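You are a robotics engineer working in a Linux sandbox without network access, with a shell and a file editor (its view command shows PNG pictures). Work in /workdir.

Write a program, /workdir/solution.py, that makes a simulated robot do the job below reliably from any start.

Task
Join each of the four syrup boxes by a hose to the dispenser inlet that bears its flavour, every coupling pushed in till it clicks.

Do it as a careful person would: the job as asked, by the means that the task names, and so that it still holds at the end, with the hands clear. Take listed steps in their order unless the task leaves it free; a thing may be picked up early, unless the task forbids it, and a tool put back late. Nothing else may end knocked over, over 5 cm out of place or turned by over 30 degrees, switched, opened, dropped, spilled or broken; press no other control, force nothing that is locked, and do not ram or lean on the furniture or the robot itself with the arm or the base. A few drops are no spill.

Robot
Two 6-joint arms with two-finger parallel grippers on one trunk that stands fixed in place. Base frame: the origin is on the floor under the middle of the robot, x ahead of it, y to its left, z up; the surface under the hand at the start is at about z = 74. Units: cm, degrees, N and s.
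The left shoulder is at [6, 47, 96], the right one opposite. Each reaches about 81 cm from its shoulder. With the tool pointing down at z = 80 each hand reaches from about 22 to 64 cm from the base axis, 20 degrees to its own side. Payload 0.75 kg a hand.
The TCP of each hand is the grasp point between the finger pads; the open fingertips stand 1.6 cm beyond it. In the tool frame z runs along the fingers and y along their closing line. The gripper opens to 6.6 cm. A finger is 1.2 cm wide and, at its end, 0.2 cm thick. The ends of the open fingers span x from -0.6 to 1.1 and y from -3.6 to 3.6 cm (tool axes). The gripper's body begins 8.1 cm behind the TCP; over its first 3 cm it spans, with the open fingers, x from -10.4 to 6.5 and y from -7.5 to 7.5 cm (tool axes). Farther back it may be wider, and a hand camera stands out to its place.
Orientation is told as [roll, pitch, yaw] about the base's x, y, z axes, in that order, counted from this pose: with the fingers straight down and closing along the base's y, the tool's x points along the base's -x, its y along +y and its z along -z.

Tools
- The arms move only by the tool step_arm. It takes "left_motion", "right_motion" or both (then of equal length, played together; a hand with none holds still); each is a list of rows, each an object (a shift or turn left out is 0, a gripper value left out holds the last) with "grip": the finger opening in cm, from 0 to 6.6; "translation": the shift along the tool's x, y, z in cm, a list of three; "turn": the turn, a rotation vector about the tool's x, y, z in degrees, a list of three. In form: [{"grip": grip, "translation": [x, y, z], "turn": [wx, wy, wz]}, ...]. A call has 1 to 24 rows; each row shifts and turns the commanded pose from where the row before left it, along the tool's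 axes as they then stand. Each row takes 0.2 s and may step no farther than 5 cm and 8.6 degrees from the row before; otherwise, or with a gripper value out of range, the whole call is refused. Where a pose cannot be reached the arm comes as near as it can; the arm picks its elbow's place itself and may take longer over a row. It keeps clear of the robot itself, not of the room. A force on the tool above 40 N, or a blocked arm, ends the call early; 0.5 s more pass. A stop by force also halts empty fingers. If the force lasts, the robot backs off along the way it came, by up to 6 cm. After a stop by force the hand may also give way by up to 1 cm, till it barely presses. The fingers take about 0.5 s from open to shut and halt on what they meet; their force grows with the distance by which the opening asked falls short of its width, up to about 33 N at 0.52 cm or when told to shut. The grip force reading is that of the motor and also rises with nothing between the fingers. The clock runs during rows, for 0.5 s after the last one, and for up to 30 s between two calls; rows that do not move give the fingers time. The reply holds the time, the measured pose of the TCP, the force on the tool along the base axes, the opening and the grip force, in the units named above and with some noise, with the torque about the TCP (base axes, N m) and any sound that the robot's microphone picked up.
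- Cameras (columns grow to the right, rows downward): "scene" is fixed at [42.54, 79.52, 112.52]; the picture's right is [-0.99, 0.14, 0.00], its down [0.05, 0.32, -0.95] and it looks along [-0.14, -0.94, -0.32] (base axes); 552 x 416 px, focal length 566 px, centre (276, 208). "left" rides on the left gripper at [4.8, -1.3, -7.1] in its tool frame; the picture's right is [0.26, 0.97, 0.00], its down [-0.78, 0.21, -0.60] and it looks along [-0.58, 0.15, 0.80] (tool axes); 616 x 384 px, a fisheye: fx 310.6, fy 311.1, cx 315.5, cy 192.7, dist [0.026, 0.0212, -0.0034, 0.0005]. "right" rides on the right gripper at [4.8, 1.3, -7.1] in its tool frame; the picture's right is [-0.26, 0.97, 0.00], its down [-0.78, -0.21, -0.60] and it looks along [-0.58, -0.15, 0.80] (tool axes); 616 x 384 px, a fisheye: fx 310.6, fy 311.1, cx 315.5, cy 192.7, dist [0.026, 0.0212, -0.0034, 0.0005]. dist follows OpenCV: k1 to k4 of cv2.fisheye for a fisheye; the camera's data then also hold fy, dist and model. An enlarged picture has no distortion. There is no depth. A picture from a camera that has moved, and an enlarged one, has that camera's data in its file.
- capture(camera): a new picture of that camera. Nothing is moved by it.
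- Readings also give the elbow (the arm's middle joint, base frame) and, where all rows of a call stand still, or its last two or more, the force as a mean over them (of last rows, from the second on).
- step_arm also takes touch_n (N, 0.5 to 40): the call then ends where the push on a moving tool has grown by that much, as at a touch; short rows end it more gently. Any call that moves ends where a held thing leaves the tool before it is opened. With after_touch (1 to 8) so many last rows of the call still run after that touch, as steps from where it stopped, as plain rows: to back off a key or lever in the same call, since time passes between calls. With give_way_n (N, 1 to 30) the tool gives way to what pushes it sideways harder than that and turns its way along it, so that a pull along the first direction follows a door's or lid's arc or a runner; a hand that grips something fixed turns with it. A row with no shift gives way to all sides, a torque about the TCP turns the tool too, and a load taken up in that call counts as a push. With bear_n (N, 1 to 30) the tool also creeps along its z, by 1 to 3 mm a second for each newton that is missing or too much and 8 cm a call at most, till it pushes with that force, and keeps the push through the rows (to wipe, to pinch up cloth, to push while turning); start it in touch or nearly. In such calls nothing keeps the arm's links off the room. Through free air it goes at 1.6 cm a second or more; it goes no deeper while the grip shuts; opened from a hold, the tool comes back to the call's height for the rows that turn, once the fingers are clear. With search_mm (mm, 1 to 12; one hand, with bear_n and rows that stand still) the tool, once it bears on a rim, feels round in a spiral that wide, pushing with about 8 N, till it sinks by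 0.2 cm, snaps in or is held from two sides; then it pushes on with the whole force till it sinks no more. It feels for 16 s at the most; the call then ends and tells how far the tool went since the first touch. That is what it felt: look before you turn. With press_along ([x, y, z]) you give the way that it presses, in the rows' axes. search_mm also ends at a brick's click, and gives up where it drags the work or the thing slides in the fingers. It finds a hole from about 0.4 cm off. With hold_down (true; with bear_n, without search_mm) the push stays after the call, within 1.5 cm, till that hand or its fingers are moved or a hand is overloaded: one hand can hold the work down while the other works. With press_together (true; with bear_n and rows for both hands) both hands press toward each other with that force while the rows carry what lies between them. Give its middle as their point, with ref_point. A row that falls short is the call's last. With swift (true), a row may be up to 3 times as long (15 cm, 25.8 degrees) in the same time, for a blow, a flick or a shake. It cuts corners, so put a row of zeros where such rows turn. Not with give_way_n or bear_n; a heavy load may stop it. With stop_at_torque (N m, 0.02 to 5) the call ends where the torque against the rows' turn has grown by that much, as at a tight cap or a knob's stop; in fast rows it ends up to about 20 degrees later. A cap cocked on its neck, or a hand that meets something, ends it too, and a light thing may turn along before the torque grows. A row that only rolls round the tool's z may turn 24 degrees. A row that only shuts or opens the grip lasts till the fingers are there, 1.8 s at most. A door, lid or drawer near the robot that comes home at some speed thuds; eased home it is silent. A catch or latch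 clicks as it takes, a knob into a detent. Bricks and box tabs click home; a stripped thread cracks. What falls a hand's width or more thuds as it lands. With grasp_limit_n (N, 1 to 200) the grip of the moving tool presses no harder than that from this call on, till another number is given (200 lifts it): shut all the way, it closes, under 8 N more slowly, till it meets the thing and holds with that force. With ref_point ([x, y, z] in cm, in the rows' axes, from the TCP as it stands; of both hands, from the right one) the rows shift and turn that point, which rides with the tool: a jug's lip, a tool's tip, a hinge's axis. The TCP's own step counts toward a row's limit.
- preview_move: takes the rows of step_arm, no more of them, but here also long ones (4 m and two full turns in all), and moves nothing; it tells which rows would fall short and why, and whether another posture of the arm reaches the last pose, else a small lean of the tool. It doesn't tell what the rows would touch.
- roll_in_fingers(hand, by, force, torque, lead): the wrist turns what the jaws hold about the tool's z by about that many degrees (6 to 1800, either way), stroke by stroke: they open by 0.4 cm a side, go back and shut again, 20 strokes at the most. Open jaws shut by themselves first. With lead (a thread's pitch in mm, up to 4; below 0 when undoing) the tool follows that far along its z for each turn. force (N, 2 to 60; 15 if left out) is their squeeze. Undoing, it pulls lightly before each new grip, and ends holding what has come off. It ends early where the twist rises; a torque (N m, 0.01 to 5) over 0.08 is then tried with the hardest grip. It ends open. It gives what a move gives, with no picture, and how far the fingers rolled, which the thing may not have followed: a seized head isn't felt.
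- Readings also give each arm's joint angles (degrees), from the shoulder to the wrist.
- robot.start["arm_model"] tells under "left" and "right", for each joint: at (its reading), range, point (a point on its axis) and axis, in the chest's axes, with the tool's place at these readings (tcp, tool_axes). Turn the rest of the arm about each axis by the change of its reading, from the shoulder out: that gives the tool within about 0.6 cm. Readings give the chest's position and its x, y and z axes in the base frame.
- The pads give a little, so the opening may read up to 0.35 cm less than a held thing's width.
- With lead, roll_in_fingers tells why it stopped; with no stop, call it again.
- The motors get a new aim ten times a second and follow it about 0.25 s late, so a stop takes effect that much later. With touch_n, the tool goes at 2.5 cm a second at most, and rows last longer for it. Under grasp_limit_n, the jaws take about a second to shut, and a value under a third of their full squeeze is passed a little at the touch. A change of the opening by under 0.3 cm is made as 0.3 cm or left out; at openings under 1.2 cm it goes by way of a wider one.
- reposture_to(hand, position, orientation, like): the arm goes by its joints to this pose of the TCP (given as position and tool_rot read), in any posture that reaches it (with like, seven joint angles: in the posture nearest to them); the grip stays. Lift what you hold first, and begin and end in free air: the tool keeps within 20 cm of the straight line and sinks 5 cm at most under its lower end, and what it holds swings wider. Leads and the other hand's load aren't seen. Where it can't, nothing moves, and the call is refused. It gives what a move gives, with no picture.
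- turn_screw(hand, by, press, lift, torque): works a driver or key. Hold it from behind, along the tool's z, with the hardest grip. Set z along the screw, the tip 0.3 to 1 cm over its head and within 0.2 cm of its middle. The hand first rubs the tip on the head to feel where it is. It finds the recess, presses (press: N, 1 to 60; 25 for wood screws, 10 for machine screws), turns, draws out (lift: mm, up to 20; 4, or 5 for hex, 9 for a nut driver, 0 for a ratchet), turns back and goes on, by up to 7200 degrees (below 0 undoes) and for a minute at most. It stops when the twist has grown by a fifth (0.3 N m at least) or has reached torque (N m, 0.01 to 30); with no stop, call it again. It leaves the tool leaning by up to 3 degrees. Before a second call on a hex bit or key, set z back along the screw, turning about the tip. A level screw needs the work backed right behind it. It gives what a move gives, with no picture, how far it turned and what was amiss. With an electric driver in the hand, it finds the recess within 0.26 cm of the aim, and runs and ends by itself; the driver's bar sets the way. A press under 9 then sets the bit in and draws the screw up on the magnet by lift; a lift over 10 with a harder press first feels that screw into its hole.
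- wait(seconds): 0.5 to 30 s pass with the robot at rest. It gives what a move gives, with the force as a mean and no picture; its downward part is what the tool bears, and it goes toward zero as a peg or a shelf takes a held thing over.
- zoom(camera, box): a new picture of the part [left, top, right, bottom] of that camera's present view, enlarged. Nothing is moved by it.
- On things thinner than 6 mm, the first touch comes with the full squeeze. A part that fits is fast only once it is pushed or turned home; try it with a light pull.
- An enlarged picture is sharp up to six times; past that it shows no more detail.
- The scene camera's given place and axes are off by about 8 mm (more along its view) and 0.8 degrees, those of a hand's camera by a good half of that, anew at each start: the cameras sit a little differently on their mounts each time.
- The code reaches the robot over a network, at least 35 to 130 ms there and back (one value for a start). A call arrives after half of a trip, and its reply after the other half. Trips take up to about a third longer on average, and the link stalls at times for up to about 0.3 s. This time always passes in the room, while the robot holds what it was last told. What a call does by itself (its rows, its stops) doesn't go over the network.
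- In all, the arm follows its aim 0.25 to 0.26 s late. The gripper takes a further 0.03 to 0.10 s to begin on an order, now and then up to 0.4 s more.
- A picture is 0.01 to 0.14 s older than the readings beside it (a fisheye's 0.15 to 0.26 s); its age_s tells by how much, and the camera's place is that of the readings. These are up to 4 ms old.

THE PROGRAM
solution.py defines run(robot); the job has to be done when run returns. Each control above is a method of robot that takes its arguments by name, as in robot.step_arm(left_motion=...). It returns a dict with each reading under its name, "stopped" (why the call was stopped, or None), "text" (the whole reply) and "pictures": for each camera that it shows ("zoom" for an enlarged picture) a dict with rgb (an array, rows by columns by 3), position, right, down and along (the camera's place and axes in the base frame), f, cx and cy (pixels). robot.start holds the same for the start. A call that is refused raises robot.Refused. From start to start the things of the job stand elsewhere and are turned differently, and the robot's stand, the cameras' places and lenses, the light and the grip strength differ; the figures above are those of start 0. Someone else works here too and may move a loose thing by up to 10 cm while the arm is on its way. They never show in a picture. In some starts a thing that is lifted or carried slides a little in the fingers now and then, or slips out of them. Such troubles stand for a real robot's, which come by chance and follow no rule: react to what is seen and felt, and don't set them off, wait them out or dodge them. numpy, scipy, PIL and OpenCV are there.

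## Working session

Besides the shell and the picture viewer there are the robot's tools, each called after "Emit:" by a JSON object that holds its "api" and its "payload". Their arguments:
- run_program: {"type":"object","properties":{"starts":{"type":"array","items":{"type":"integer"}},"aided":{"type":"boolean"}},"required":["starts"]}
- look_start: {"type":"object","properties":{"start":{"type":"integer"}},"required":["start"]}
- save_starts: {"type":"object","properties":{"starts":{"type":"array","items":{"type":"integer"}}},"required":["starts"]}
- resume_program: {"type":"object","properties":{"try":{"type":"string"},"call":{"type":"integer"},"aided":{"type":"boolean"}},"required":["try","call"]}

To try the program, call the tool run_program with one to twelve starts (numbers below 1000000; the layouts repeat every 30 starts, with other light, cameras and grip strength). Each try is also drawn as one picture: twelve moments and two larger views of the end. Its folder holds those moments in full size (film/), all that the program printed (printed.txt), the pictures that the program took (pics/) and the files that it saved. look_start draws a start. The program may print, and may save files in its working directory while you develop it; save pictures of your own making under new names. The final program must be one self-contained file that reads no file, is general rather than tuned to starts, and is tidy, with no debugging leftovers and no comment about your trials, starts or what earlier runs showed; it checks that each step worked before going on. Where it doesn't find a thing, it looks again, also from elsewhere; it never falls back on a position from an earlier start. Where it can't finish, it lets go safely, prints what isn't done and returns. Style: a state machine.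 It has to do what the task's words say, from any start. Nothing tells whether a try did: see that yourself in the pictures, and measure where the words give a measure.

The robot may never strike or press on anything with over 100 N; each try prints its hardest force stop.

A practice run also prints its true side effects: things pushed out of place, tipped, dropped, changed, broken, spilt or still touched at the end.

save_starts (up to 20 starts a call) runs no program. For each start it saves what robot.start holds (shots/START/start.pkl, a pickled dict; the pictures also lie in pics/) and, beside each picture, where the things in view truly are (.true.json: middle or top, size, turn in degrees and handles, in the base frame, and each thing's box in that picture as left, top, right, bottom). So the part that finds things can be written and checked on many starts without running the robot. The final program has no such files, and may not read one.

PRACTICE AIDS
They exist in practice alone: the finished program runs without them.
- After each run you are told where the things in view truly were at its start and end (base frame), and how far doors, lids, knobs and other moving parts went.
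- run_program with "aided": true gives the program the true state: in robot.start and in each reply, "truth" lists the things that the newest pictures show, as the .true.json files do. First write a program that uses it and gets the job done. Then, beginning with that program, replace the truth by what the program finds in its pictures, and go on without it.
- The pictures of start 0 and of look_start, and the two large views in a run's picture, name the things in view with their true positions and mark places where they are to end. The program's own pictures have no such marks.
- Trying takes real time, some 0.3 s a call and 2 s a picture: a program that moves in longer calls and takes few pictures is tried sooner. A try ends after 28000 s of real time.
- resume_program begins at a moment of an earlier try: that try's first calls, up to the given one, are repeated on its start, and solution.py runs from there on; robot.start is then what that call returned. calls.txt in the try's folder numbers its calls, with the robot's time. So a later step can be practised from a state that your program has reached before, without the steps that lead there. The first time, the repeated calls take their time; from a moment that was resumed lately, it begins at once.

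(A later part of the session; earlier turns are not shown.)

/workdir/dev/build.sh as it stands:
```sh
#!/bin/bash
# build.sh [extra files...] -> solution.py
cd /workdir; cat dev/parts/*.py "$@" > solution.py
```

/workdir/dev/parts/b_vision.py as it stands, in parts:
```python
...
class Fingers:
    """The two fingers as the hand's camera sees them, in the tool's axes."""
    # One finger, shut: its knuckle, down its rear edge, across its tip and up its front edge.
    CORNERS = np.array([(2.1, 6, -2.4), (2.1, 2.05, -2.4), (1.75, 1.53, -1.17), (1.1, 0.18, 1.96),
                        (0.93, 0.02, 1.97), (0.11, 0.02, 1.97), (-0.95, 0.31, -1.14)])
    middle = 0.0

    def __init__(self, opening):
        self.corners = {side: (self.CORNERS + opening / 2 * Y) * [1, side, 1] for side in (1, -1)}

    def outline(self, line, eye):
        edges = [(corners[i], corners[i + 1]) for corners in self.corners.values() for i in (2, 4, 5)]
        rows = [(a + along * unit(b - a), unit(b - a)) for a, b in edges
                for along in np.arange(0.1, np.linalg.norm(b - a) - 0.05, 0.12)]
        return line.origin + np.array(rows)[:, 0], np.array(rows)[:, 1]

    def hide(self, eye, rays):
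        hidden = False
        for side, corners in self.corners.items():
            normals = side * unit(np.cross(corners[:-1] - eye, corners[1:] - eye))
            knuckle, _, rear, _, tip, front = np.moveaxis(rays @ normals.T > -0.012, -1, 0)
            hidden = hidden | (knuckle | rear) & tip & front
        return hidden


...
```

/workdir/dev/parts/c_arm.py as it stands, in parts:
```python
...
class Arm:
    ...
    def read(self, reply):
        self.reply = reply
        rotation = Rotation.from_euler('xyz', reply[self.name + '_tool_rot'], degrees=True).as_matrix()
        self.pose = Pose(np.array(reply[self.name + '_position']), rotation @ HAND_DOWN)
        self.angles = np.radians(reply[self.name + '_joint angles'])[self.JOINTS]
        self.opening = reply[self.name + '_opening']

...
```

```bash
cd /workdir; cat dev/parts/c_arm.py dev/parts/d_hand.py
```

```text
# ------------------------------------------------------------------ the arms

class Arm:
    """One arm: its kinematics, its newest readings and the pose that it is told to keep."""
    JOINTS = [0, 1, 3, 4, 5, 6]
    STIFFNESS = np.array([75, 230, 250, 55, 90, 17]) * 100.0
    REACH = 58.5
    LEAST_WRIST_BEND = np.radians(14)

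    def __init__(self, robot, name):
        self.robot, self.name = robot, name
        self.side = 1 if name == 'left' else -1
        model = robot.start['arm_model'][name]
        chest = Pose(np.array(robot.start['chest position']), np.array(robot.start['chest axes']).T)
        self.home_angles = np.radians(model['at'])[self.JOINTS]
        self.limits = np.radians(model['range'])[self.JOINTS]
        self.pivots = chest.to_base(np.array(model['point'])[self.JOINTS])
        self.hinges = unit(np.array(model['axis'])[self.JOINTS] @ chest.axes.T)
        self.home = Pose(chest.to_base(np.array(model['tcp'])), chest.axes @ np.array(model['tool_axes']).T)
        self.shoulder = self.pivots[1]
        self.wrist = self.home.to_tool(self.pivots[4])
        self.read(robot.start)
        self.aim = self.pose
        self.camera = self.pose.to_tool(np.array(robot.start['pictures'][name]['position']))
        self.camera_error = np.zeros(3)

    def read(self, reply):
        self.reply = reply
        rotation = Rotation.from_euler('xyz', reply[self.name + '_tool_rot'], degrees=True).as_matrix()
        self.pose = Pose(np.array(reply[self.name + '_position']), rotation @ HAND_DOWN)
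        self.angles = np.radians(reply[self.name + '_joint angles'])[self.JOINTS]
        self.opening = reply[self.name + '_opening']

    def forward(self, angles):
        """The tool's pose and the Jacobian at these joint angles."""
        rotation, shift, hinges, pivots = np.eye(3), np.zeros(3), [], []
        steps = turn(self.hinges * (angles - self.home_angles)[:, None])
        for hinge, pivot, step in zip(self.hinges, self.pivots, steps):
            hinges.append(rotation @ hinge)
            pivots.append(rotation @ pivot + shift)
            rotation = rotation @ step
            shift = pivots[-1] - rotation @ pivot
        pose = Pose(rotation @ self.home.position + shift, rotation @ self.home.axes)
        return pose, np.c_[np.cross(hinges, pose.position - pivots), hinges].T

    def solve(self, pose):
        """The joint angles for a pose, with the elbow up and the wrist bent downward."""
        angles = self.home_angles.copy()
        now, wanted = self.pivots[4] - self.shoulder, pose.to_base(self.wrist) - self.shoulder
        angles[0] += self.hinges[0, 2] * (np.arctan2(wanted[1], wanted[0]) - np.arctan2(now[1], now[0]))
        for _ in range(6):
            reached, jacobian = self.forward(angles)
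            wrist = reached.to_base(self.wrist)
            slopes = jacobian[:3, :3] + np.cross(jacobian[3:, :3].T, wrist - reached.position).T
            angles[:3] += np.clip(np.linalg.solve(slopes, self.shoulder + wanted - wrist), -0.6, 0.6)
        angles[3:] = 0
        straight, jacobian = self.forward(angles)
        forearm, hinge, fingers = jacobian[3:, 3:].T
        frame = np.array([forearm, hinge, np.cross(forearm, hinge)])
        rest = frame @ pose.axes @ straight.axes.T @ frame.T
        angles[3:] = Rotation.from_matrix(rest).as_euler('XYX') * [1, 1, np.sign(forearm @ fingers)]
        return angles

    def stretch(self, pose):
        return np.linalg.norm(pose.to_base(self.wrist) - self.shoulder)

    def reaches(self, pose):
        if not 22 < self.stretch(pose) < self.REACH:
            return False
        angles = self.solve(pose)
        within = (angles > self.limits[:, 0] + 0.1) & (angles < self.limits[:, 1] - 0.1)
        return within.all() and angles[4] > self.LEAST_WRIST_BEND

    def route(self, start, goal):
        """Poses along a smooth motion of the joints that does not sag below the straight way."""
        first, last = self.solve(start), self.solve(goal)
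        count = int(np.degrees(np.abs(last - first).max()) / 4) + 1
        poses = []
        for share in np.arange(1, count) / count:
            pose = self.forward(first + share * (last - first))[0]
            height = start.position[2] + share * (goal.position[2] - start.position[2])
            poses.append(pose.shifted(max(0, height - pose.position[2]) * UP))
        return poses + [goal]

    def follow(self, poses, step=4.5, rest=1, grip=None, **options):
        """Goes straight from pose to pose; returns whether the arm got through without a stop."""
        rows, aims = [], [self.aim]
        for goal in poses:
            start = aims[-1]
            shift, spin = goal.position - start.position, turn_vector(start.axes.T @ goal.axes)
            count = int(max(np.linalg.norm(shift) / step, np.linalg.norm(spin) / np.radians(1.8 * step))) + 1
            for _ in range(count):
                rows.append({'translation': list(shift @ aims[-1].axes / count), 'turn': list(np.degrees(spin) / count)})
                aims.append(Pose(aims[-1].position + shift / count, aims[-1].axes @ turn(spin / count)))
        rows += [{} for _ in range(rest)]
        if grip is not None:
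            rows[0]['grip'] = grip
        for first in range(0, len(rows), 24):
            self.read(self.robot.step_arm(**{self.name + '_motion': rows[first:first + 24]}, **options))
            if self.reply['stopped'] or 'out of reach' in self.reply['text']:
                self.aim = self.pose
                if 'lies on the row' in self.reply['text']:
                    way = unit(aims[-1].position - aims[0].position)
                    self.aim = aims[0].shifted((self.pose.position - aims[0].position) @ way * way)
                return False
        self.aim = aims[-1]
        return True

    def correct(self, goal, **options):
        """Moves the aim by what the readings lack of the goal, which makes up for friction and sag."""
        aim = Pose(self.aim.position + goal.position - self.pose.position, goal.axes @ self.pose.axes.T @ self.aim.axes)
        return self.follow([aim], step=1.5, **options)

    def grip(self, opening):
        self.follow([], grip=opening)

    def pressing(self, pose, force, point):
        """The aim at which the soft joints, held at this pose, exert this force through this point."""
        angles = self.solve(pose)
        reached, jacobian = self.forward(angles)
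        torques = jacobian.T @ np.r_[force, np.cross(point - pose.position, force)]
        return angles + torques / self.STIFFNESS

    def calibrate_camera(self):
        """Learns from a picture of the open fingers where the camera really sits on the hand."""
        picture = Picture(self.robot.capture(camera=self.name)['pictures'][self.name])
        picture.eye, picture.axes = self.pose.to_tool(picture.eye), picture.axes @ self.pose.axes
        shifts = grid(*[np.arange(-1.8, 1.81, 0.15)] * 3)
        line, share = locate(picture, Fingers(self.opening), Line(np.zeros(3), X), shifts, [X], 0.12, fixed_axis=True)
        if share > 0.6:
            self.camera, self.camera_error = picture.eye - line.origin, line.origin
        return share > 0.6

    def develop(self, data):
        picture = Picture(data)
        picture.eye -= self.pose.axes @ self.camera_error
        picture.leave_out(Fingers(self.opening), self.pose)
        return picture

    def picture(self):
        return self.develop(self.robot.capture(camera=self.name)['pictures'][self.name])

    def close_up(self, overview, point, radius):
        """An enlarged picture of the surroundings of a point in the overview."""
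        half = np.clip(radius * overview.pixels_per_cm(point), 52, 150)
        centre = np.clip(overview.project(point), half, overview.size - half)
        box = [int(value) for value in (*(centre - half), *(centre + half))]
        return self.develop(self.robot.zoom(camera=self.name, box=box)['pictures']['zoom'])


# ------------------------------------------------------------------ handling a coupling

class Setback(Exception):
    """A step did not work; the job goes on from a new look at the table."""


class Grasp(NamedTuple):
    tilt: float
    roll: float = 0.0
    place: float = COUPLING.middle
    opening: float = 3.4

    def pose(self, coupling):
        """Where the TCP is when the fingertips reach just down to the coupling's underside."""
        upright = hand_axes(-coupling.axis, 0, self.roll)
        height = 1.33 + 0.5 * self.opening * abs(np.sin(np.radians(self.roll)))
        return Pose(coupling.at(self.place) - height * upright[:, 2], hand_axes(-coupling.axis, self.tilt, self.roll))


def plugging_pose(held, socket, gap, roll):
    """The pose that puts the tip of a coupling, held as given, `gap` before a socket."""
    axes = hand_axes(socket.axis, np.degrees(np.arctan2(-held.axis[2], held.axis[0])), roll)
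    axes = turn_between(axes @ -held.axis, socket.axis) @ axes
    return Pose(socket.at(-gap) - axes @ held.origin, axes)


def backed_off(pose, distance):
    return pose.shifted(pose.axes @ [0.2 * distance, 0, -distance])


def see_lying(arm, guess, spread):
    picture = arm.close_up(arm.picture(), guess.at(COUPLING.middle), 3.2 + spread)
    shifts = shifts_in_view(picture, guess.at(COUPLING.middle), spread, 1.5)
    return locate(picture, COUPLING, guess, shifts, axes_near(guess.axis, (-8, 0, 8)))


def see_held(arm, picture, held):
    """The coupling between the fingers, in the tool's axes; `held` tells about where it is."""
    guess = held.to_base(arm.pose)
    shifts = grid(np.arange(-1.2, 1.21, 0.1), np.arange(-0.6, 0.61, 0.1), np.arange(-0.8, 0.81, 0.2))
    pitched = [turn(np.radians(pitch) * arm.pose.axes[:, 1]) @ guess.axis for pitch in (-16, -8, 0, 8, 16)]
    line, share = locate(picture, COUPLING, guess, shifts @ axes_along(guess.axis), pitched)
    return line.to_tool(arm.pose), share


def pick(arm, coupling, grasp):
    arm.follow(arm.route(arm.aim, backed_off(grasp.pose(coupling), 6)), grip=4.5)
    coupling, share = see_lying(arm, coupling, 2.0)
    note('lying', coupling, share)
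    arm.correct(backed_off(grasp.pose(coupling), 3.5))
    coupling, share = see_lying(arm, coupling, 0.5)
    note('lying', coupling, share)
    goal = grasp.pose(coupling)
    arm.correct(goal.shifted(2.2 * UP), grip=grasp.opening)
    arm.correct(goal.shifted(1.2 * UP))
    arm.correct(goal.shifted(-0.4 * UP), touch_n=6)
    note('down', arm.pose.position - goal.position)
    arm.grip(0)
    held = coupling.to_tool(arm.pose)
    arm.follow([arm.aim.shifted(5 * UP)], step=2)
    held, share = see_held(arm, arm.close_up(arm.picture(), arm.pose.to_base(held.at(2.5)), 4), held)
    note('held', held, share, arm.opening)
    return held


def align(arm, held, socket, flavour, roll):
    look = plugging_pose(held, socket, 6, roll)
    arm.follow(arm.route(arm.aim, look.shifted(look.axes @ [0, -1.4 * arm.side, 0] + 0.7 * UP)))
    overview, middle = arm.picture(), socket.at(1.1)
    distance = np.linalg.norm(middle - overview.eye)
    spots = [overview.eye + distance * ray for ray in colour_spots(overview, flavour, overview.pixels_per_cm(middle))]
    for spot in sorted(spots, key=lambda spot: np.linalg.norm(spot - middle))[:3]:
        found = fit_socket(arm.close_up(overview, spot, 3.5), flavour, spot, axes_near(socket.axis, (-8, 0, 8)), 2.5)
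        note('socket', spot, found)
        if found:
            socket = found
            break
    arm.follow([plugging_pose(held, socket, 3.8, roll)], step=2)
    for gap in (2.8, 1.8, 1.1, 0.5):
        arm.correct(plugging_pose(held, socket, gap, roll))
        picture = arm.close_up(overview, overview.eye + 10 * overview.ray((320, 175)), 3.8)
        coupling, held_share = refine(picture, COUPLING, held.to_base(arm.pose))
        held = coupling.to_tool(arm.pose)
        socket, share = refine(picture, SOCKET, socket, gap < 2, lambda points: COUPLING.hides(coupling, picture.eye, points))
        note('align', gap, held, held_share, socket, share, 'rel', axes_along(socket.axis) @ (coupling.origin - socket.origin),
             np.degrees(axes_along(socket.axis) @ -coupling.axis)[1:])
    return held, socket


def push(arm, held, socket):
    start, axis = arm.pose, socket.axis
    drag = arm.solve(arm.aim) - arm.solve(start)

    def aim(force, ahead=0.0):
        pose = start.shifted(((arm.pose.position - start.position) @ axis + ahead) * axis)
        return arm.forward(arm.pressing(pose, force * axis, pose.to_base(held.at(1))) + drag)[0]

    def tell(*what):
        note('push', *what, 'at', axes_along(axis) @ (arm.pose.to_base(held.origin) - socket.origin), 'F', arm.reply['left_force' if arm.side > 0 else 'right_force'],
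             arm.reply['stopped'] or '', [l for l in arm.reply['text'].split('\n') if l.startswith(('heard', 'stops'))], 'reach' in arm.reply['text'])
    for force in (2, 5, 9, 13):
        for _ in range(12):
            before = arm.pose.position
            arm.follow([aim(force, 0.2)], step=2)
            tell(force)
            if (arm.pose.position - before) @ axis < 0.15:
                break
    for force in (18, 24, 30, 37, 44, 52, 60):
        arm.follow([aim((force + 10) / 2), aim(force), aim(force), aim(force), aim((force + 10) / 2), aim(10)], step=4.9)
        tell(force)
        if 'snap' in arm.reply['text']:
            break
    arm.follow([arm.pose])
    return 'snap' in arm.reply['text']
```

```bash
cd /workdir; cat dev/dbg.py dev/exp1.py dev/off.py tmp/t5.py dev/show.py
```

```text
# ---- development helpers
import pickle
np.set_printoptions(precision=2, suppress=True, linewidth=220)
def fmt(a):
    if isinstance(a, Line): return f'L({a.origin} {a.axis})'
    if isinstance(a, (float, np.floating)): return f'{a:.2f}'
    return str(a)
def note(*a):
    with open('log.txt', 'a') as f: print(*[fmt(x) for x in a], file=f)
_count = [0]
def save_img(name, rgb):
    _count[0] += 1
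    cv2.imwrite(f'd{_count[0]:03d}_{name}.jpg', rgb[..., ::-1], [1, 88])
def draw_fit(picture, shape, line, text=''):
    im = (255 * (picture.rgb / 255.) ** 0.7).astype('u1').copy()
    im[~picture.clear, 2] = 120
    for u in picture.project(shape.outline(line, picture.eye)[0]):
        if np.isfinite(u).all() and np.abs(u).max() < 5000: cv2.circle(im, (int(u[0]), int(u[1])), 1, (255, 0, 0), -1)
    cv2.putText(im, text, (5, 40), 0, 0.8, (255, 255, 0), 2)
    return im
_locate, _refine, _inside = locate, refine, [0]
def locate(picture, shape, *a, **k):
    _inside[0] = 1; r = _locate(picture, shape, *a, **k); _inside[0] = 0
    save_img('loc_' + ('S' if shape is SOCKET else 'C'), draw_fit(picture, shape, r[0], f'{r[1]:.2f}')); return r
def refine(picture, shape, *a, **k):
    r = _refine(picture, shape, *a, **k)
    if not _inside[0]: save_img('ref_' + ('S' if shape is SOCKET else 'C'), draw_fit(picture, shape, r[0], f'{r[1]:.2f}'))
    return r
def truth_marks(things, C=None, S=None):
    C = [] if C is None else C; S = {} if S is None else S
    for t in things:
        if t['name'] == 'syrup hose': hose = t
        if 'coupling' in t['name']:
            c = np.array(t['centre']); k = np.array(hose['corners']); d = np.linalg.norm(k - c, axis=1); a = unit(k[d.argmin()] - c)
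            if d.min() < 3.2 and not any(np.linalg.norm(o.at(2.85) - c) < 1 for o in C): C.append(Line(c - 2.85 * a, a))
        if 'box' in t['name']:
            a = heading(np.radians(t['yaw'] + 90)); S[t['name'].split()[0], 'box'] = Line(np.array([*t['centre'][:2], 78.2]) - 11.6 * a, a)
        if 'disp' in t['name']:
            for n, dy in zip(('mint', 'lemon', 'grape', 'peach'), (7.5, 2.5, -2.5, -7.5)): S[n, 'inlet'] = Line(np.array([t['centre'][0] - 11.6, t['centre'][1] + dy, 78.2]), X)
    return C, S
def run(robot):
    A = {h: Arm(robot, h) for h in ('left', 'right')}
    C, S = truth_marks(robot.start['truth'])
    for h, a in A.items():
        a.follow(a.route(a.aim, Pose(np.array([30, a.side * 20, 100.]), hand_axes(X, 25))))
        note(h, a.calibrate_camera(), a.camera_error)
        truth_marks(robot.capture(camera=h)['truth'], C, S)
        a.follow(a.route(a.aim, Pose(np.array([30, a.side * 40, 100.]), hand_axes(X, 0))))
    for h, flavour, kind in JOBS:
        arm, socket = A[h], S[flavour, kind]; grasp = Grasp(25)
        c = max([c for c in C if c.origin[1] * arm.side > S['lemon', 'inlet'].origin[1] * arm.side - 2.5 * arm.side and arm.reaches(grasp.pose(c)) and c.origin[0] < S['lemon', 'inlet'].origin[0] - 6], key=lambda c: c.origin[0])
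        C = [o for o in C if o is not c]
        note('=====', h, flavour, kind, c, socket)
        held = pick(arm, c, grasp)
        rolls = [r for r in np.arange(0, 46, 5) * -arm.side if arm.reaches(plugging_pose(held, socket, -2.5, r))]
        note('rolls', rolls)
        if rolls:
            held, socket = align(arm, held, socket, flavour, rolls[0])
            print(h, flavour, kind, push(arm, held, socket))
        arm.grip(3); arm.follow([backed_off(arm.aim, 8)])
        arm.follow(arm.route(arm.aim, Pose(np.array([30, arm.side * 40, 100.]), hand_axes(X, 0))))
JOBS = [('left', 'lemon', 'inlet'), ('right', 'peach', 'box')]
import glob,json,os,sys,pickle,types,time
exec(''.join(open(f).read() for f in sorted(glob.glob('/workdir/dev/parts/*.py'))))
exec(open('/workdir/dev/dbg.py').read().split('_locate, _refine')[0]); exec('def truth_marks'+open('/workdir/dev/dbg.py').read().split('def truth_marks')[1])
note=lambda *a: print(*[fmt(x) for x in a])
sys.path.insert(0,'/workdir/dev')
from show import sheet
def load(f):
    d=json.load(open(f.replace('.png','.json'))); d['rgb']=cv2.imread(f)[...,::-1].copy(); return Picture(d)
exec(open('/workdir/dev/off.py').read())
E=[];ims=[]
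for s in range(30):
    st=pickle.load(open(f'shots/{s}/start.pkl','rb'))
    for h in('left','right'):
        a=Arm(types.SimpleNamespace(start=st,capture=lambda camera:st),h); t=time.time(); ok=a.calibrate_camera(); E.append(a.camera_error)
        if not ok or s<2: print(s,h,ok,a.camera_error,time.time()-t); p=a.picture(); im=p.rgb.copy(); im[~p.clear,0]=150; ims.append(im)
print(np.mean(E,0),np.std(E,0),np.abs(E).max(0))
st=pickle.load(open(f'shots/3/start.pkl','rb'))
for h in('left','right'):
    r=pickle.load(open(f'runs/016_start3/{h}_7.pkl','rb')); a=Arm(types.SimpleNamespace(start=st,capture=lambda camera:r),h); a.read(r['arm']); a.calibrate_camera(); print(a.camera_error)
    r=pickle.load(open(f'runs/016_start3/{h}_0.pkl','rb'));a.read(r['arm']); p=a.picture(); im=p.rgb.copy(); im[~p.clear,0]=150; ims.append(im)
sheet(ims[-6:],3,'tmp/v.png')
import sys,pickle,numpy as np,cv2
def img(p):
    if p.endswith('.pkl'):
        r=pickle.load(open(p,'rb')); return list(r['pictures'].values())[0]['rgb']
    return cv2.imread(p)[...,::-1]
def sheet(ims,cols,out,h=None,labels=None):
    if h: ims=[cv2.resize(i,(int(i.shape[1]*h/i.shape[0]),h),interpolation=cv2.INTER_AREA) for i in ims]
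    H=max(i.shape[0] for i in ims);W=max(i.shape[1] for i in ims)
    rows=(len(ims)+cols-1)//cols
    o=np.zeros((rows*H,cols*W,3),np.uint8)
    for k,i in enumerate(ims):
        if i.ndim==2: i=np.dstack([i]*3)
        o[k//cols*H:k//cols*H+i.shape[0],k%cols*W:k%cols*W+i.shape[1]]=i
        if labels: cv2.putText(o,labels[k],(k%cols*W+3,k//cols*H+14),0,0.5,(255,255,0),1,cv2.LINE_AA)
    cv2.imwrite(out,o[...,::-1])
if __name__=='__main__':
    cols=int(sys.argv[1]);h=int(sys.argv[2]);fs=sys.argv[3:]
    sheet([img(f) for f in fs],cols,'/workdir/tmp/v.png',h or None,[f.split('/')[-1] for f in fs])
```

```bash
cd /workdir; sed -i 's/normals = side \* unit(np.cross(corners\[:-1\] - eye, corners\[1:\] - eye))/normals = -side * unit(np.cross(corners[:-1] - eye, corners[1:] - eye))/' dev/parts/b_vision.py; time python3 tmp/t5.py
```

```text
0 left True [ 0.01 -0.24  0.12] 0.3751358985900879
0 right True [ 0.03 -0.09 -0.96] 0.25597238540649414
1 left True [ 0.07  0.14 -0.23] 0.26017069816589355
1 right True [-0.57  0.21 -0.04] 0.25986385345458984
[-0.31  0.04 -0.28] [0.41 0.27 0.51] [1.16 0.65 1.83]
[-0.79  0.08 -0.42]
[-1.13  0.39 -0.36]
real	0m17.113s
user	0m15.941s
sys	0m1.494s
```

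View /workdir/tmp/v.png

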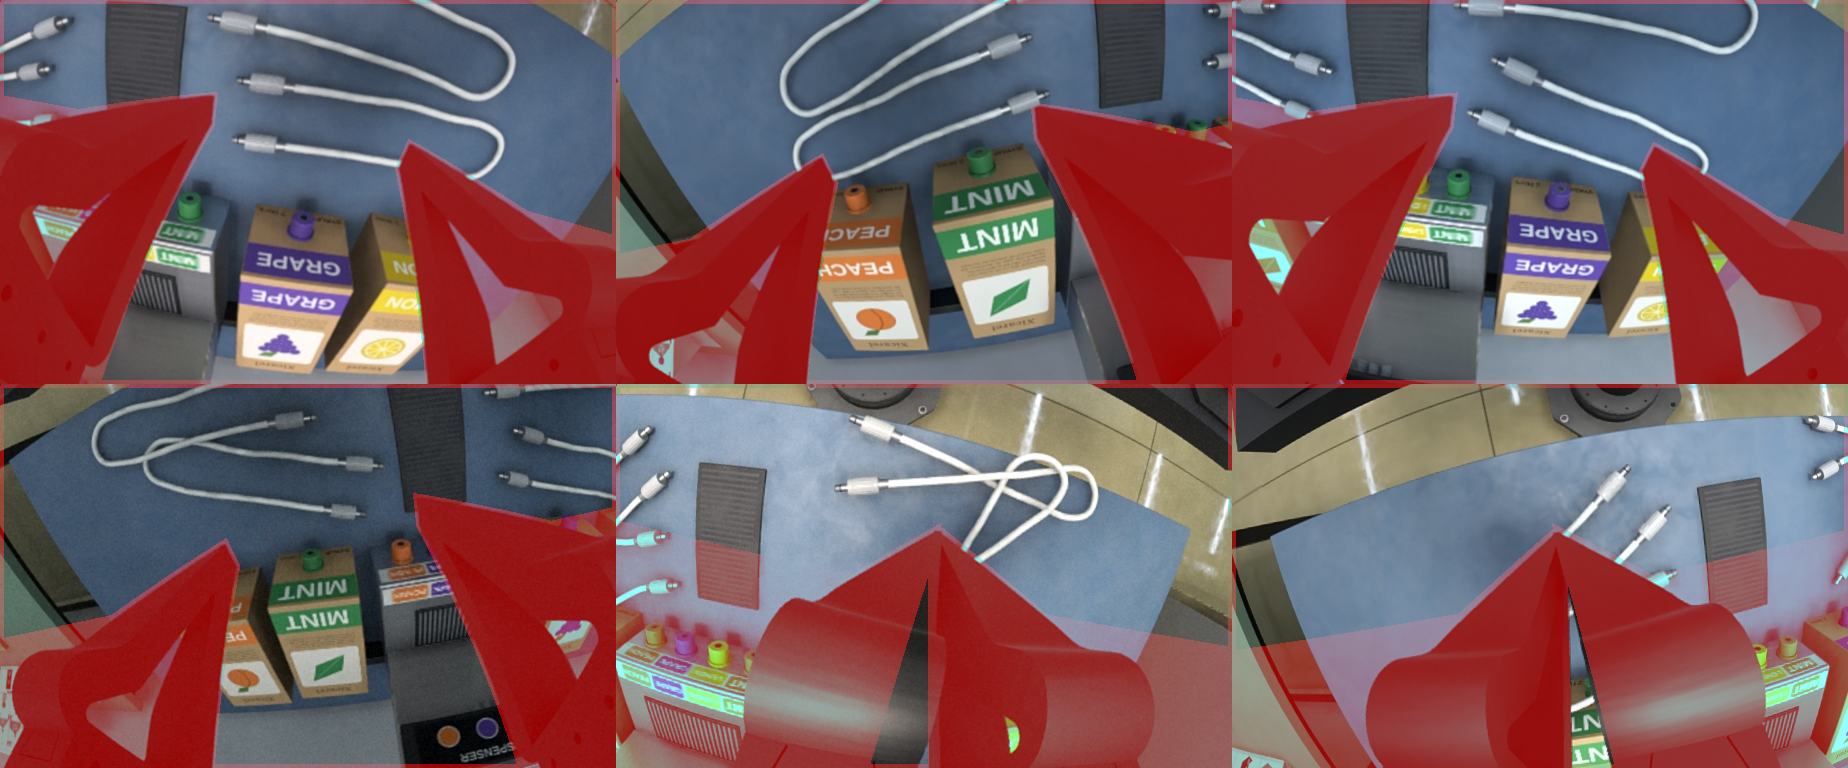

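View /workdir/start0/pics/000_scene.png

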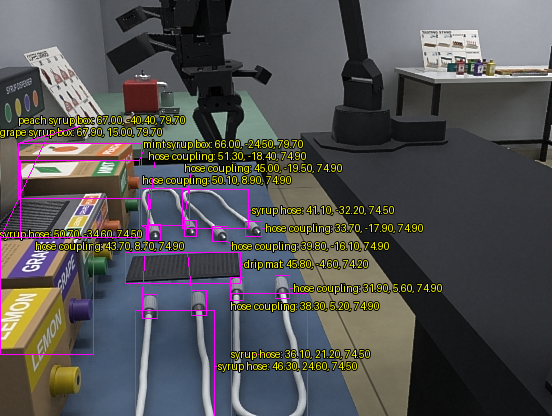

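```bash
cd /workdir; python3 - <<'E'
import re
p='dev/parts/b_vision.py'; s=open(p).read()
old=s[s.index("    CORNERS = np.array([(2.1, 6"):s.index("    middle = 0.0")]
new='''    CORNERS = np.array([(1.8, 6, -2.7), (1.8, 2.05, -2.7), (1.45, 1.53, -1.47), (0.8, 0.18, 1.66),
                        (0.63, 0.02, 1.67), (-0.19, 0.02, 1.67), (-1.25, 0.31, -1.44)])
'''
s=s.replace(old,new); open(p,'w').write(s)
p='dev/parts/d_hand.py'; s=open(p).read()
s=s.replace("height = 1.33 +","height = 0.95 +"); open(p,'w').write(s)
E
python3 tmp/t5.py; dev/build.sh dev/dbg.py dev/exp1.py
```

```text
0 left True [ 0.31 -0.24  0.42] 0.4225590229034424
0 right True [ 0.33 -0.09 -0.66] 0.2951650619506836
1 left True [0.37 0.14 0.07] 0.2879204750061035
1 right True [-0.27  0.21  0.26] 0.2768368721008301
[ 0.    0.04 -0.01] [0.41 0.26 0.5 ] [1.13 0.65 1.53]
[-0.49  0.08 -0.12]
[-0.83  0.39 -0.06]
```

Emit:
{"api": "run_program", "payload": {"starts": [0], "aided": true}}

```text
start 0: the program ran to its end; ended at 127 s after 99 calls; force stops 3, the hardest at 40 N; side effects: none; picture: runs/020_start0/film.png
truly, at the start (base frame, cm): syrup hose middle [36.1, 21.2, 74.5]; hose coupling middle [31.9, 5.6, 74.9], turned 175.0 degrees; hose coupling middle [38.3, 5.2, 74.9], turned 173.0 degrees; syrup hose middle [46.3, 24.6, 74.5]; hose coupling middle [43.7, 8.7, 74.9], turned -179.0 degrees; hose coupling middle [50.1, 8.9, 74.9], turned 179.0 degrees; syrup hose middle [41.1, -32.2, 74.5]; hose coupling middle [33.7, -17.9, 74.9], turned -165.0 degrees; hose coupling middle [39.8, -16.1, 74.9], turned -166.0 degrees; syrup hose middle [50.7, -34.6, 74.5]; hose coupling middle [45.0, -19.5, 74.9], turned -171.0 degrees; hose coupling middle [51.3, -18.4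, 74.9], turned -173.0 degrees; drip mat middle [45.8, -4.6, 74.2], turned -91.0 degrees; mint syrup box middle [66.0, -24.5, 79.7], turned -89.0 degrees; grape syrup box middle [67.9, 15.0, 79.7], turned -90.0 degrees; peach syrup box middle [67.0, -40.4, 79.7], turned -98.0 degrees
truly, at the end (base frame, cm): syrup hose middle [35.6, 21.0, 74.5]; hose coupling middle [31.9, 5.6, 74.9], turned -3.0 degrees; hose coupling middle [37.6, 4.9, 74.9], turned -175.0 degrees; syrup hose middle [45.0, 11.2, 75.2]; hose coupling middle [41.9, 1.5, 74.9], turned -150.0 degrees; hose coupling middle [54.6, -2.4, 78.2], turned 87.0 degrees; syrup hose middle [40.5, -32.4, 74.5]; hose coupling middle [33.7, -17.9, 74.9], turned -164.0 degrees; hose coupling middle [39.8, -16.1, 74.9], turned 16.0 degrees; syrup hose middle [43.2, -45.5, 75.2]; hose coupling middle [54.7, -41.5, 78.2], turned -102.0 degrees; hose coupling middle [49.9, -29.8, 74.9], turned 165.0 degrees; peach syrup box middle [67.8, -41.9, 79.7], turned -92.0 degrees; lemon syrup box middle [66.7, 28.4, 79.7], turned -93.0 degrees; mint syrup box middle [66.0, -24.5, 79.7], turned -89.0 degrees
left lemon inlet False
right peach box False
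```

```bash
cd /workdir; cut -c1-230 runs/020_start0/log.txt; ls runs/020_start0; python3 dev/show.py 6 300 runs/020_start0/d0{03,04,05,06,07,08,09,10,11,12,13,14}*.jpg
```

```text
left True [ 0.3  -0.26  0.39]
right True [ 0.27 -0.09 -0.63]
===== left lemon inlet L([50.21  6.05 74.9 ] [-0.04  1.    0.  ]) L([56.3 -2.5 78.2] [1. 0. 0.])
lying L([50.09  5.47 74.17] [-0.04  1.   -0.04]) 0.58
lying L([49.93  5.81 74.56] [-0.06  1.    0.03]) 0.83
down [-0.05 -0.09  0.09]
held L([-2.47 -0.02  2.17] [ 0.91 -0.   -0.42]) 0.87 1.65
rolls [np.int64(-30), np.int64(-35), np.int64(-40), np.int64(-45)]
socket [57.54 -3.01 78.6 ] L([55.77 -3.11 78.32] [1.   0.01 0.  ])
align 2.80 L([-2.38 -0.01  2.14] [ 0.91  0.01 -0.42]) 0.84 L([55.76 -3.09 78.37] [1.   0.01 0.  ]) 0.85 rel [-2.92  0.01 -0.09] [-0.57 -0.19]
align 1.80 L([-2.4   0.01  2.16] [ 0.91  0.01 -0.42]) 0.85 L([55.78 -3.08 78.36] [1.   0.01 0.  ]) 0.87 rel [-1.93 -0.02 -0.1 ] [0.   0.21]
align 1.10 L([-2.35  0.02  2.15] [ 0.91  0.01 -0.42]) 0.85 L([55.77 -3.06 78.33] [1.   0.01 0.  ]) 0.89 rel [-1.06  0.03  0.01] [0.03 0.09]
align 0.50 L([-2.39  0.    2.12] [ 0.91  0.01 -0.42]) 0.85 L([55.76 -3.07 78.37] [1.   0.01 0.  ]) 0.86 rel [-0.5  -0.04  0.01] [0.   0.17]
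push 2 at [0.1  0.28 0.18] F [-7.7, 6.8, 3.0]  [] False
push 2 at [ 0.41 -0.01 -0.01] F [-11.9, 9.9, 1.4]  [] False
push 2 at [ 0.48 -0.01 -0.03] F [-14.7, 12.7, 3.1]  [] False
push 5 at [ 0.61  0.03 -0.02] F [-17.5, 12.8, 3.7]  [] False
push 9 at [ 0.95  0.03 -0.02] F [-19.7, 10.6, 1.7]  [] False
push 9 at [ 1.05  0.01 -0.04] F [-23.3, 14.1, 4.6]  [] False
push 13 at [ 1.18  0.03 -0.07] F [-28.7, 16.2, 4.4]  [] False
push 18 at [ 1.2   0.01 -0.06] F [-22.5, 10.9, 4.6]  [] False
push 24 at [ 1.21 -0.03 -0.04] F [5.3, -5.5, 1.3] stopped in row 4 (left hand): the arm was blocked; the commanded pose is now the measured one ['stops so far: 1'] False
push 30 at [ 1.21 -0.04 -0.04] F [5.0, -5.1, 0.4] stopped in row 6 (left hand): the arm was blocked; the commanded pose is now the measured one ['stops so far: 2'] False
push 37 at [ 1.21 -0.03 -0.02] F [0.6, -0.3, -1.6] stopped in row 5 (left hand): the arm was blocked; the commanded pose is now the measured one ['stops so far: 3'] False
push 44 at [ 1.23 -0.03 -0.01] F [2.6, -2.3, -1.8] stopped in row 5 (left hand): the arm was blocked; the commanded pose is now the measured one ['stops so far: 4'] False
push 52 at [1.3  0.04 0.08] F [2.0, -1.7, -0.8] stopped in row 5 (left hand): the arm was blocked; the commanded pose is now the measured one ['stops so far: 5'] False
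push 60 at [1.3  0.03 0.09] F [5.1, -3.0, -0.2] stopped in row 5 (left hand): the arm was blocked; the commanded pose is now the measured one ['stops so far: 6'] False
===== right peach box L([ 44.57 -16.68  74.9 ] [ 0.15 -0.99  0.  ]) L([ 55.51 -38.79  78.2 ] [ 0.99 -0.14  0.  ])
lying L([ 44.34 -16.89  74.58] [ 0.17 -0.99  0.03]) 0.88
lying L([ 44.3  -16.84  74.64] [ 0.17 -0.98  0.03]) 0.83
down [-0.02  0.01  0.11]
held L([-2.53  0.19  2.3 ] [ 0.91  0.   -0.42]) 0.92 1.65
rolls [np.int64(0), np.int64(5), np.int64(10), np.int64(15), np.int64(20), np.int64(25), np.int64(30), np.int64(35), np.int64(40), np.int64(45)]
socket [ 57.21 -37.73  79.15] L([ 55.43 -38.07  78.41] [ 0.99 -0.11  0.01])
align 2.80 L([-2.48  0.07  2.16] [ 0.91  0.02 -0.42]) 0.33 L([ 55.47 -38.01  78.43] [ 0.99 -0.11  0.02]) 0.97 rel [-2.94 -0.15  0.05] [-1.16 -0.23]
align 1.80 L([-2.55  0.05  2.32] [ 0.91 -0.   -0.42]) 0.89 L([ 55.46 -38.07  78.43] [ 0.99 -0.11  0.02]) 0.97 rel [-1.66  0.13 -0.12] [ 1.61 -0.08]
align 1.10 L([-2.57  0.04  2.33] [ 0.91 -0.   -0.42]) 0.91 L([ 55.5  -38.13  78.43] [ 0.99 -0.11  0.02]) 0.95 rel [-1.14 -0.03 -0.04] [ 0.51 -0.32]
align 0.50 L([-2.55  0.05  2.3 ] [ 0.91 -0.   -0.42]) 0.86 L([ 55.46 -38.14  78.44] [ 0.99 -0.11  0.02]) 0.87 rel [-0.51 -0.02 -0.03] [-0.54 -0.02]
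push 2 at [ 0.01 -0.05  0.19] F [-5.3, -0.8, 1.7]  ['stops so far: 6'] False
push 2 at [ 0.24 -0.03  0.01] F [-8.0, -0.9, 0.7]  ['stops so far: 6'] False
push 2 at [ 0.39 -0.03 -0.01] F [-11.8, -1.2, 3.8]  ['stops so far: 6'] False
push 2 at [ 0.44 -0.04 -0.02] F [-13.9, -1.2, 3.4]  ['stops so far: 6'] False
push 5 at [ 0.66 -0.04  0.01] F [-12.4, -1.3, 4.5]  ['stops so far: 6'] False
push 5 at [ 0.87 -0.07 -0.01] F [-15.1, -1.0, 3.4]  ['stops so far: 6'] False
push 5 at [ 0.88 -0.07 -0.01] F [-16.5, -2.1, 4.4]  ['stops so far: 6'] False
push 9 at [ 0.97 -0.1  -0.02] F [-20.0, -0.8, 6.1]  ['stops so far: 6'] False
push 13 at [ 1.   -0.11 -0.02] F [-23.4, -0.8, 4.4]  ['stops so far: 6'] False
push 18 at [ 1.2  -0.11  0.04] F [-14.9, -0.1, 1.8]  ['stops so far: 6'] False
push 24 at [ 1.43 -0.23  0.08] F [-12.7, 1.1, 2.6]  ['stops so far: 6'] False
push 30 at [ 1.52 -0.29  0.08] F [-19.1, -0.9, 4.4]  ['stops so far: 6'] False
push 37 at [ 2.14 -1.56  0.1 ] F [-17.6, -6.2, 5.6]  ['stops so far: 6'] False
push 44 at [ 2.3  -1.58  0.11] F [2.5, 0.7, 1.7] stopped in row 3 (right hand): the force on the tool passed its limit at 40 N (the readings are from after the stop); the commanded pose is now the measured one ['stops so far: 7, t
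push 52 at [ 2.4  -1.71  0.09] F [-1.6, 0.2, 4.3] stopped in row 4 (right hand): the force on the tool passed its limit at 40 N (the readings are from after the stop); the commanded pose is now the measured one ['stops so far: 8, 
push 60 at [ 3.07 -3.    0.21] F [5.5, -2.6, -6.8] stopped in row 4 (right hand): the force on the tool passed its limit at 40 N (the readings are from after the stop); the commanded pose is now the measured one ['stops so far: 9,
calls.txt
d001_loc_C.jpg
d002_loc_C.jpg
d003_loc_C.jpg
d004_loc_C.jpg
d005_loc_C.jpg
d006_loc_S.jpg
d007_ref_C.jpg
d008_ref_S.jpg
d009_ref_C.jpg
d010_ref_S.jpg
d011_ref_C.jpg
d012_ref_S.jpg
d013_ref_C.jpg
d014_ref_S.jpg
d015_loc_C.jpg
d016_loc_C.jpg
d017_loc_C.jpg
d018_loc_S.jpg
d019_ref_C.jpg
d020_ref_S.jpg
d021_ref_C.jpg
d022_ref_S.jpg
d023_ref_C.jpg
d024_ref_S.jpg
d025_ref_C.jpg
d026_ref_S.jpg
film
film.png
log.txt
pics
printed.txt
solution.py
```

View /workdir/tmp/v.png

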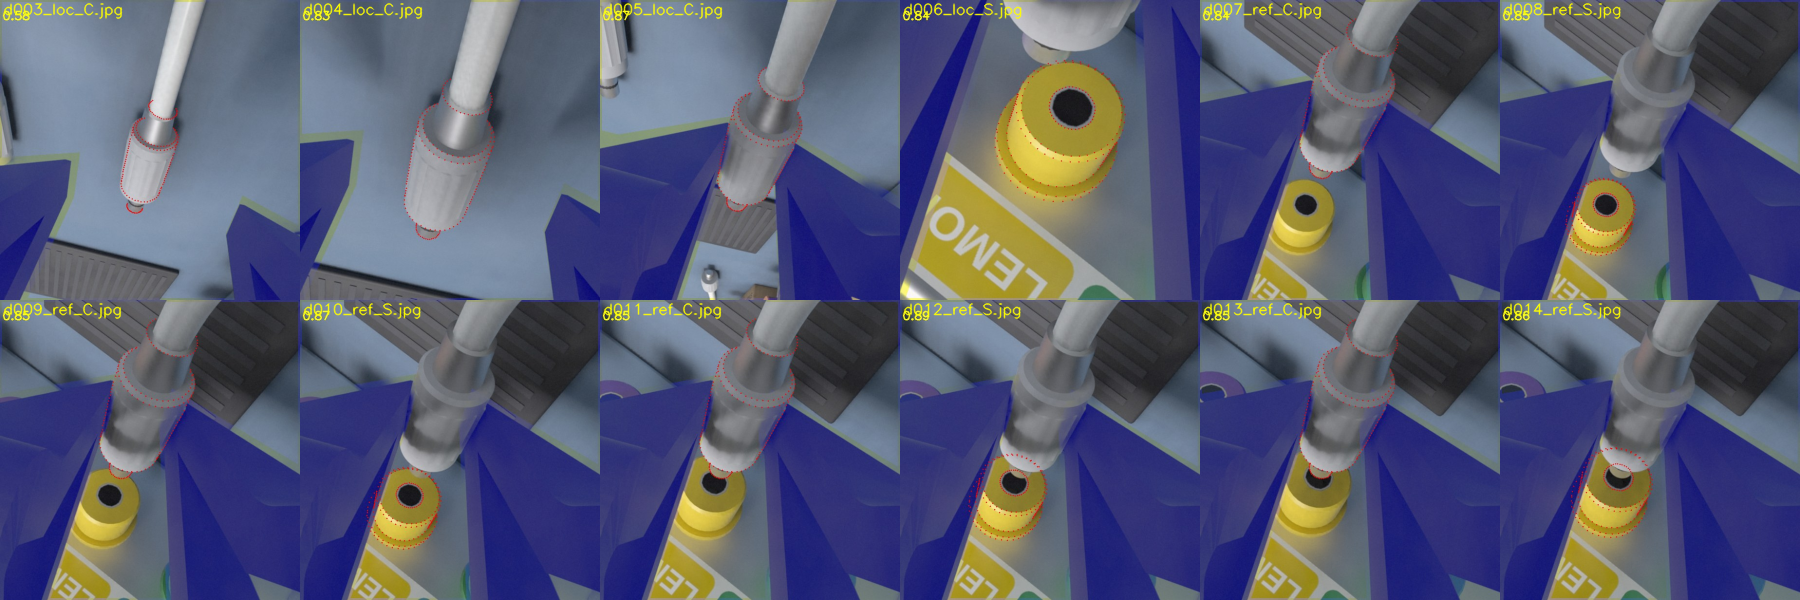

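```bash
cd /workdir; ls runs; grep -l bear_n runs/*/solution.py; grep -l snap runs/*/printed.txt runs/*/log.txt 2>/dev/null; for r in $(grep -l bear_n runs/*/solution.py); do echo $r; grep -n bear_n $r | cut -c1-220; done
```

```text
002_start1
004_start0
005_start0
006_start11
006_start15
006_start3
007_start0
008_start0
009_start0
010_start0
011_start19
012_start0
013_start19
014_start0
015_start0
016_start3
017_start0
018_start36
018_start5
019_start0
020_start0
runs/009_start0/solution.py
runs/015_start0/printed.txt
runs/015_start0/log.txt
runs/009_start0/solution.py
6:    r=L.step([{}]*16,'bear',bear_n=30,press_along=along)
```

```bash
cd /workdir; cat runs/009_start0/solution.py | cut -c1-200; cut -c1-330 runs/009_start0/printed.txt | head -30; cat runs/009_start0/calls.txt | tail -8 | cut -c1-250; echo ======; grep -n -i 'push\|snap' runs/015_start0/log.txt | cut -c1-260 | head -40
```

```text
import sys; sys.path.insert(0,'/workdir/dev')
from models0 import *
def run(robot):
    L=Arm(robot,'left')
    axis=unit(np.array([1,.02,.02])); along=(L.R.T@axis).tolist()
    r=L.step([{}]*16,'bear',bear_n=30,press_along=along)
    log(r['left_torque'],r['left_joint angles'])
    L.zoom('a9',[40,230,220,370],'scene')
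    L.grip(3); L.rel([-1,0,5]); L.zoom('a10',[40,230,220,370],'scene')
    print(open('log.txt').read())
bear cmd [53.64 14.19 78.7 ] -> [53.64, 14.19, 78.7] [2.3, -19.5, 0.6] F [3.1, -3.7, 5.1] op 1.68 33.1 t 22.2 stopped in row 7 (left hand): the force on the tool passed its limit at 40 N (the readings are from after the stop); the commanded pose is now the measured one ['stops so far: 1, the hardest at 40 N', 'stopped in row 7 (
[0.08, 0.31, 0.09] [39.4, 48.6, 0.0, 69.0, -18.5, 50.3, 50.7]
grip cmd [53.64 14.19 78.7 ] -> [53.7, 14.18, 78.58] [2.1, -20.0, 0.3] F [4.1, -3.1, -0.6] op 2.97 0.1 t 23.2  ['stops so far: 1, the hardest at 40 N']
go cmd [52.64 14.19 83.7 ] -> [52.87, 14.45, 82.84] [2.4, -19.8, 0.7] F [9.2, -6.6, -3.4] op 2.97 0.0 t 24.2  ['stops so far: 1, the hardest at 40 N']

14 18.9 s step_arm
15 18.9 s zoom
16 20.3 s step_arm
17 22.2 s step_arm
18 22.3 s zoom
19 23.2 s step_arm
20 24.2 s step_arm
21 24.2 s zoom
======
15:go cmd [58.86 17.34 82.31] -> [54.42, 14.47, 79.39] [0.8, -23.3, 0.0] F [-30.9, 6.7, -2.3] op 1.65 32.6 t 44.8  ['heard: snap']
```

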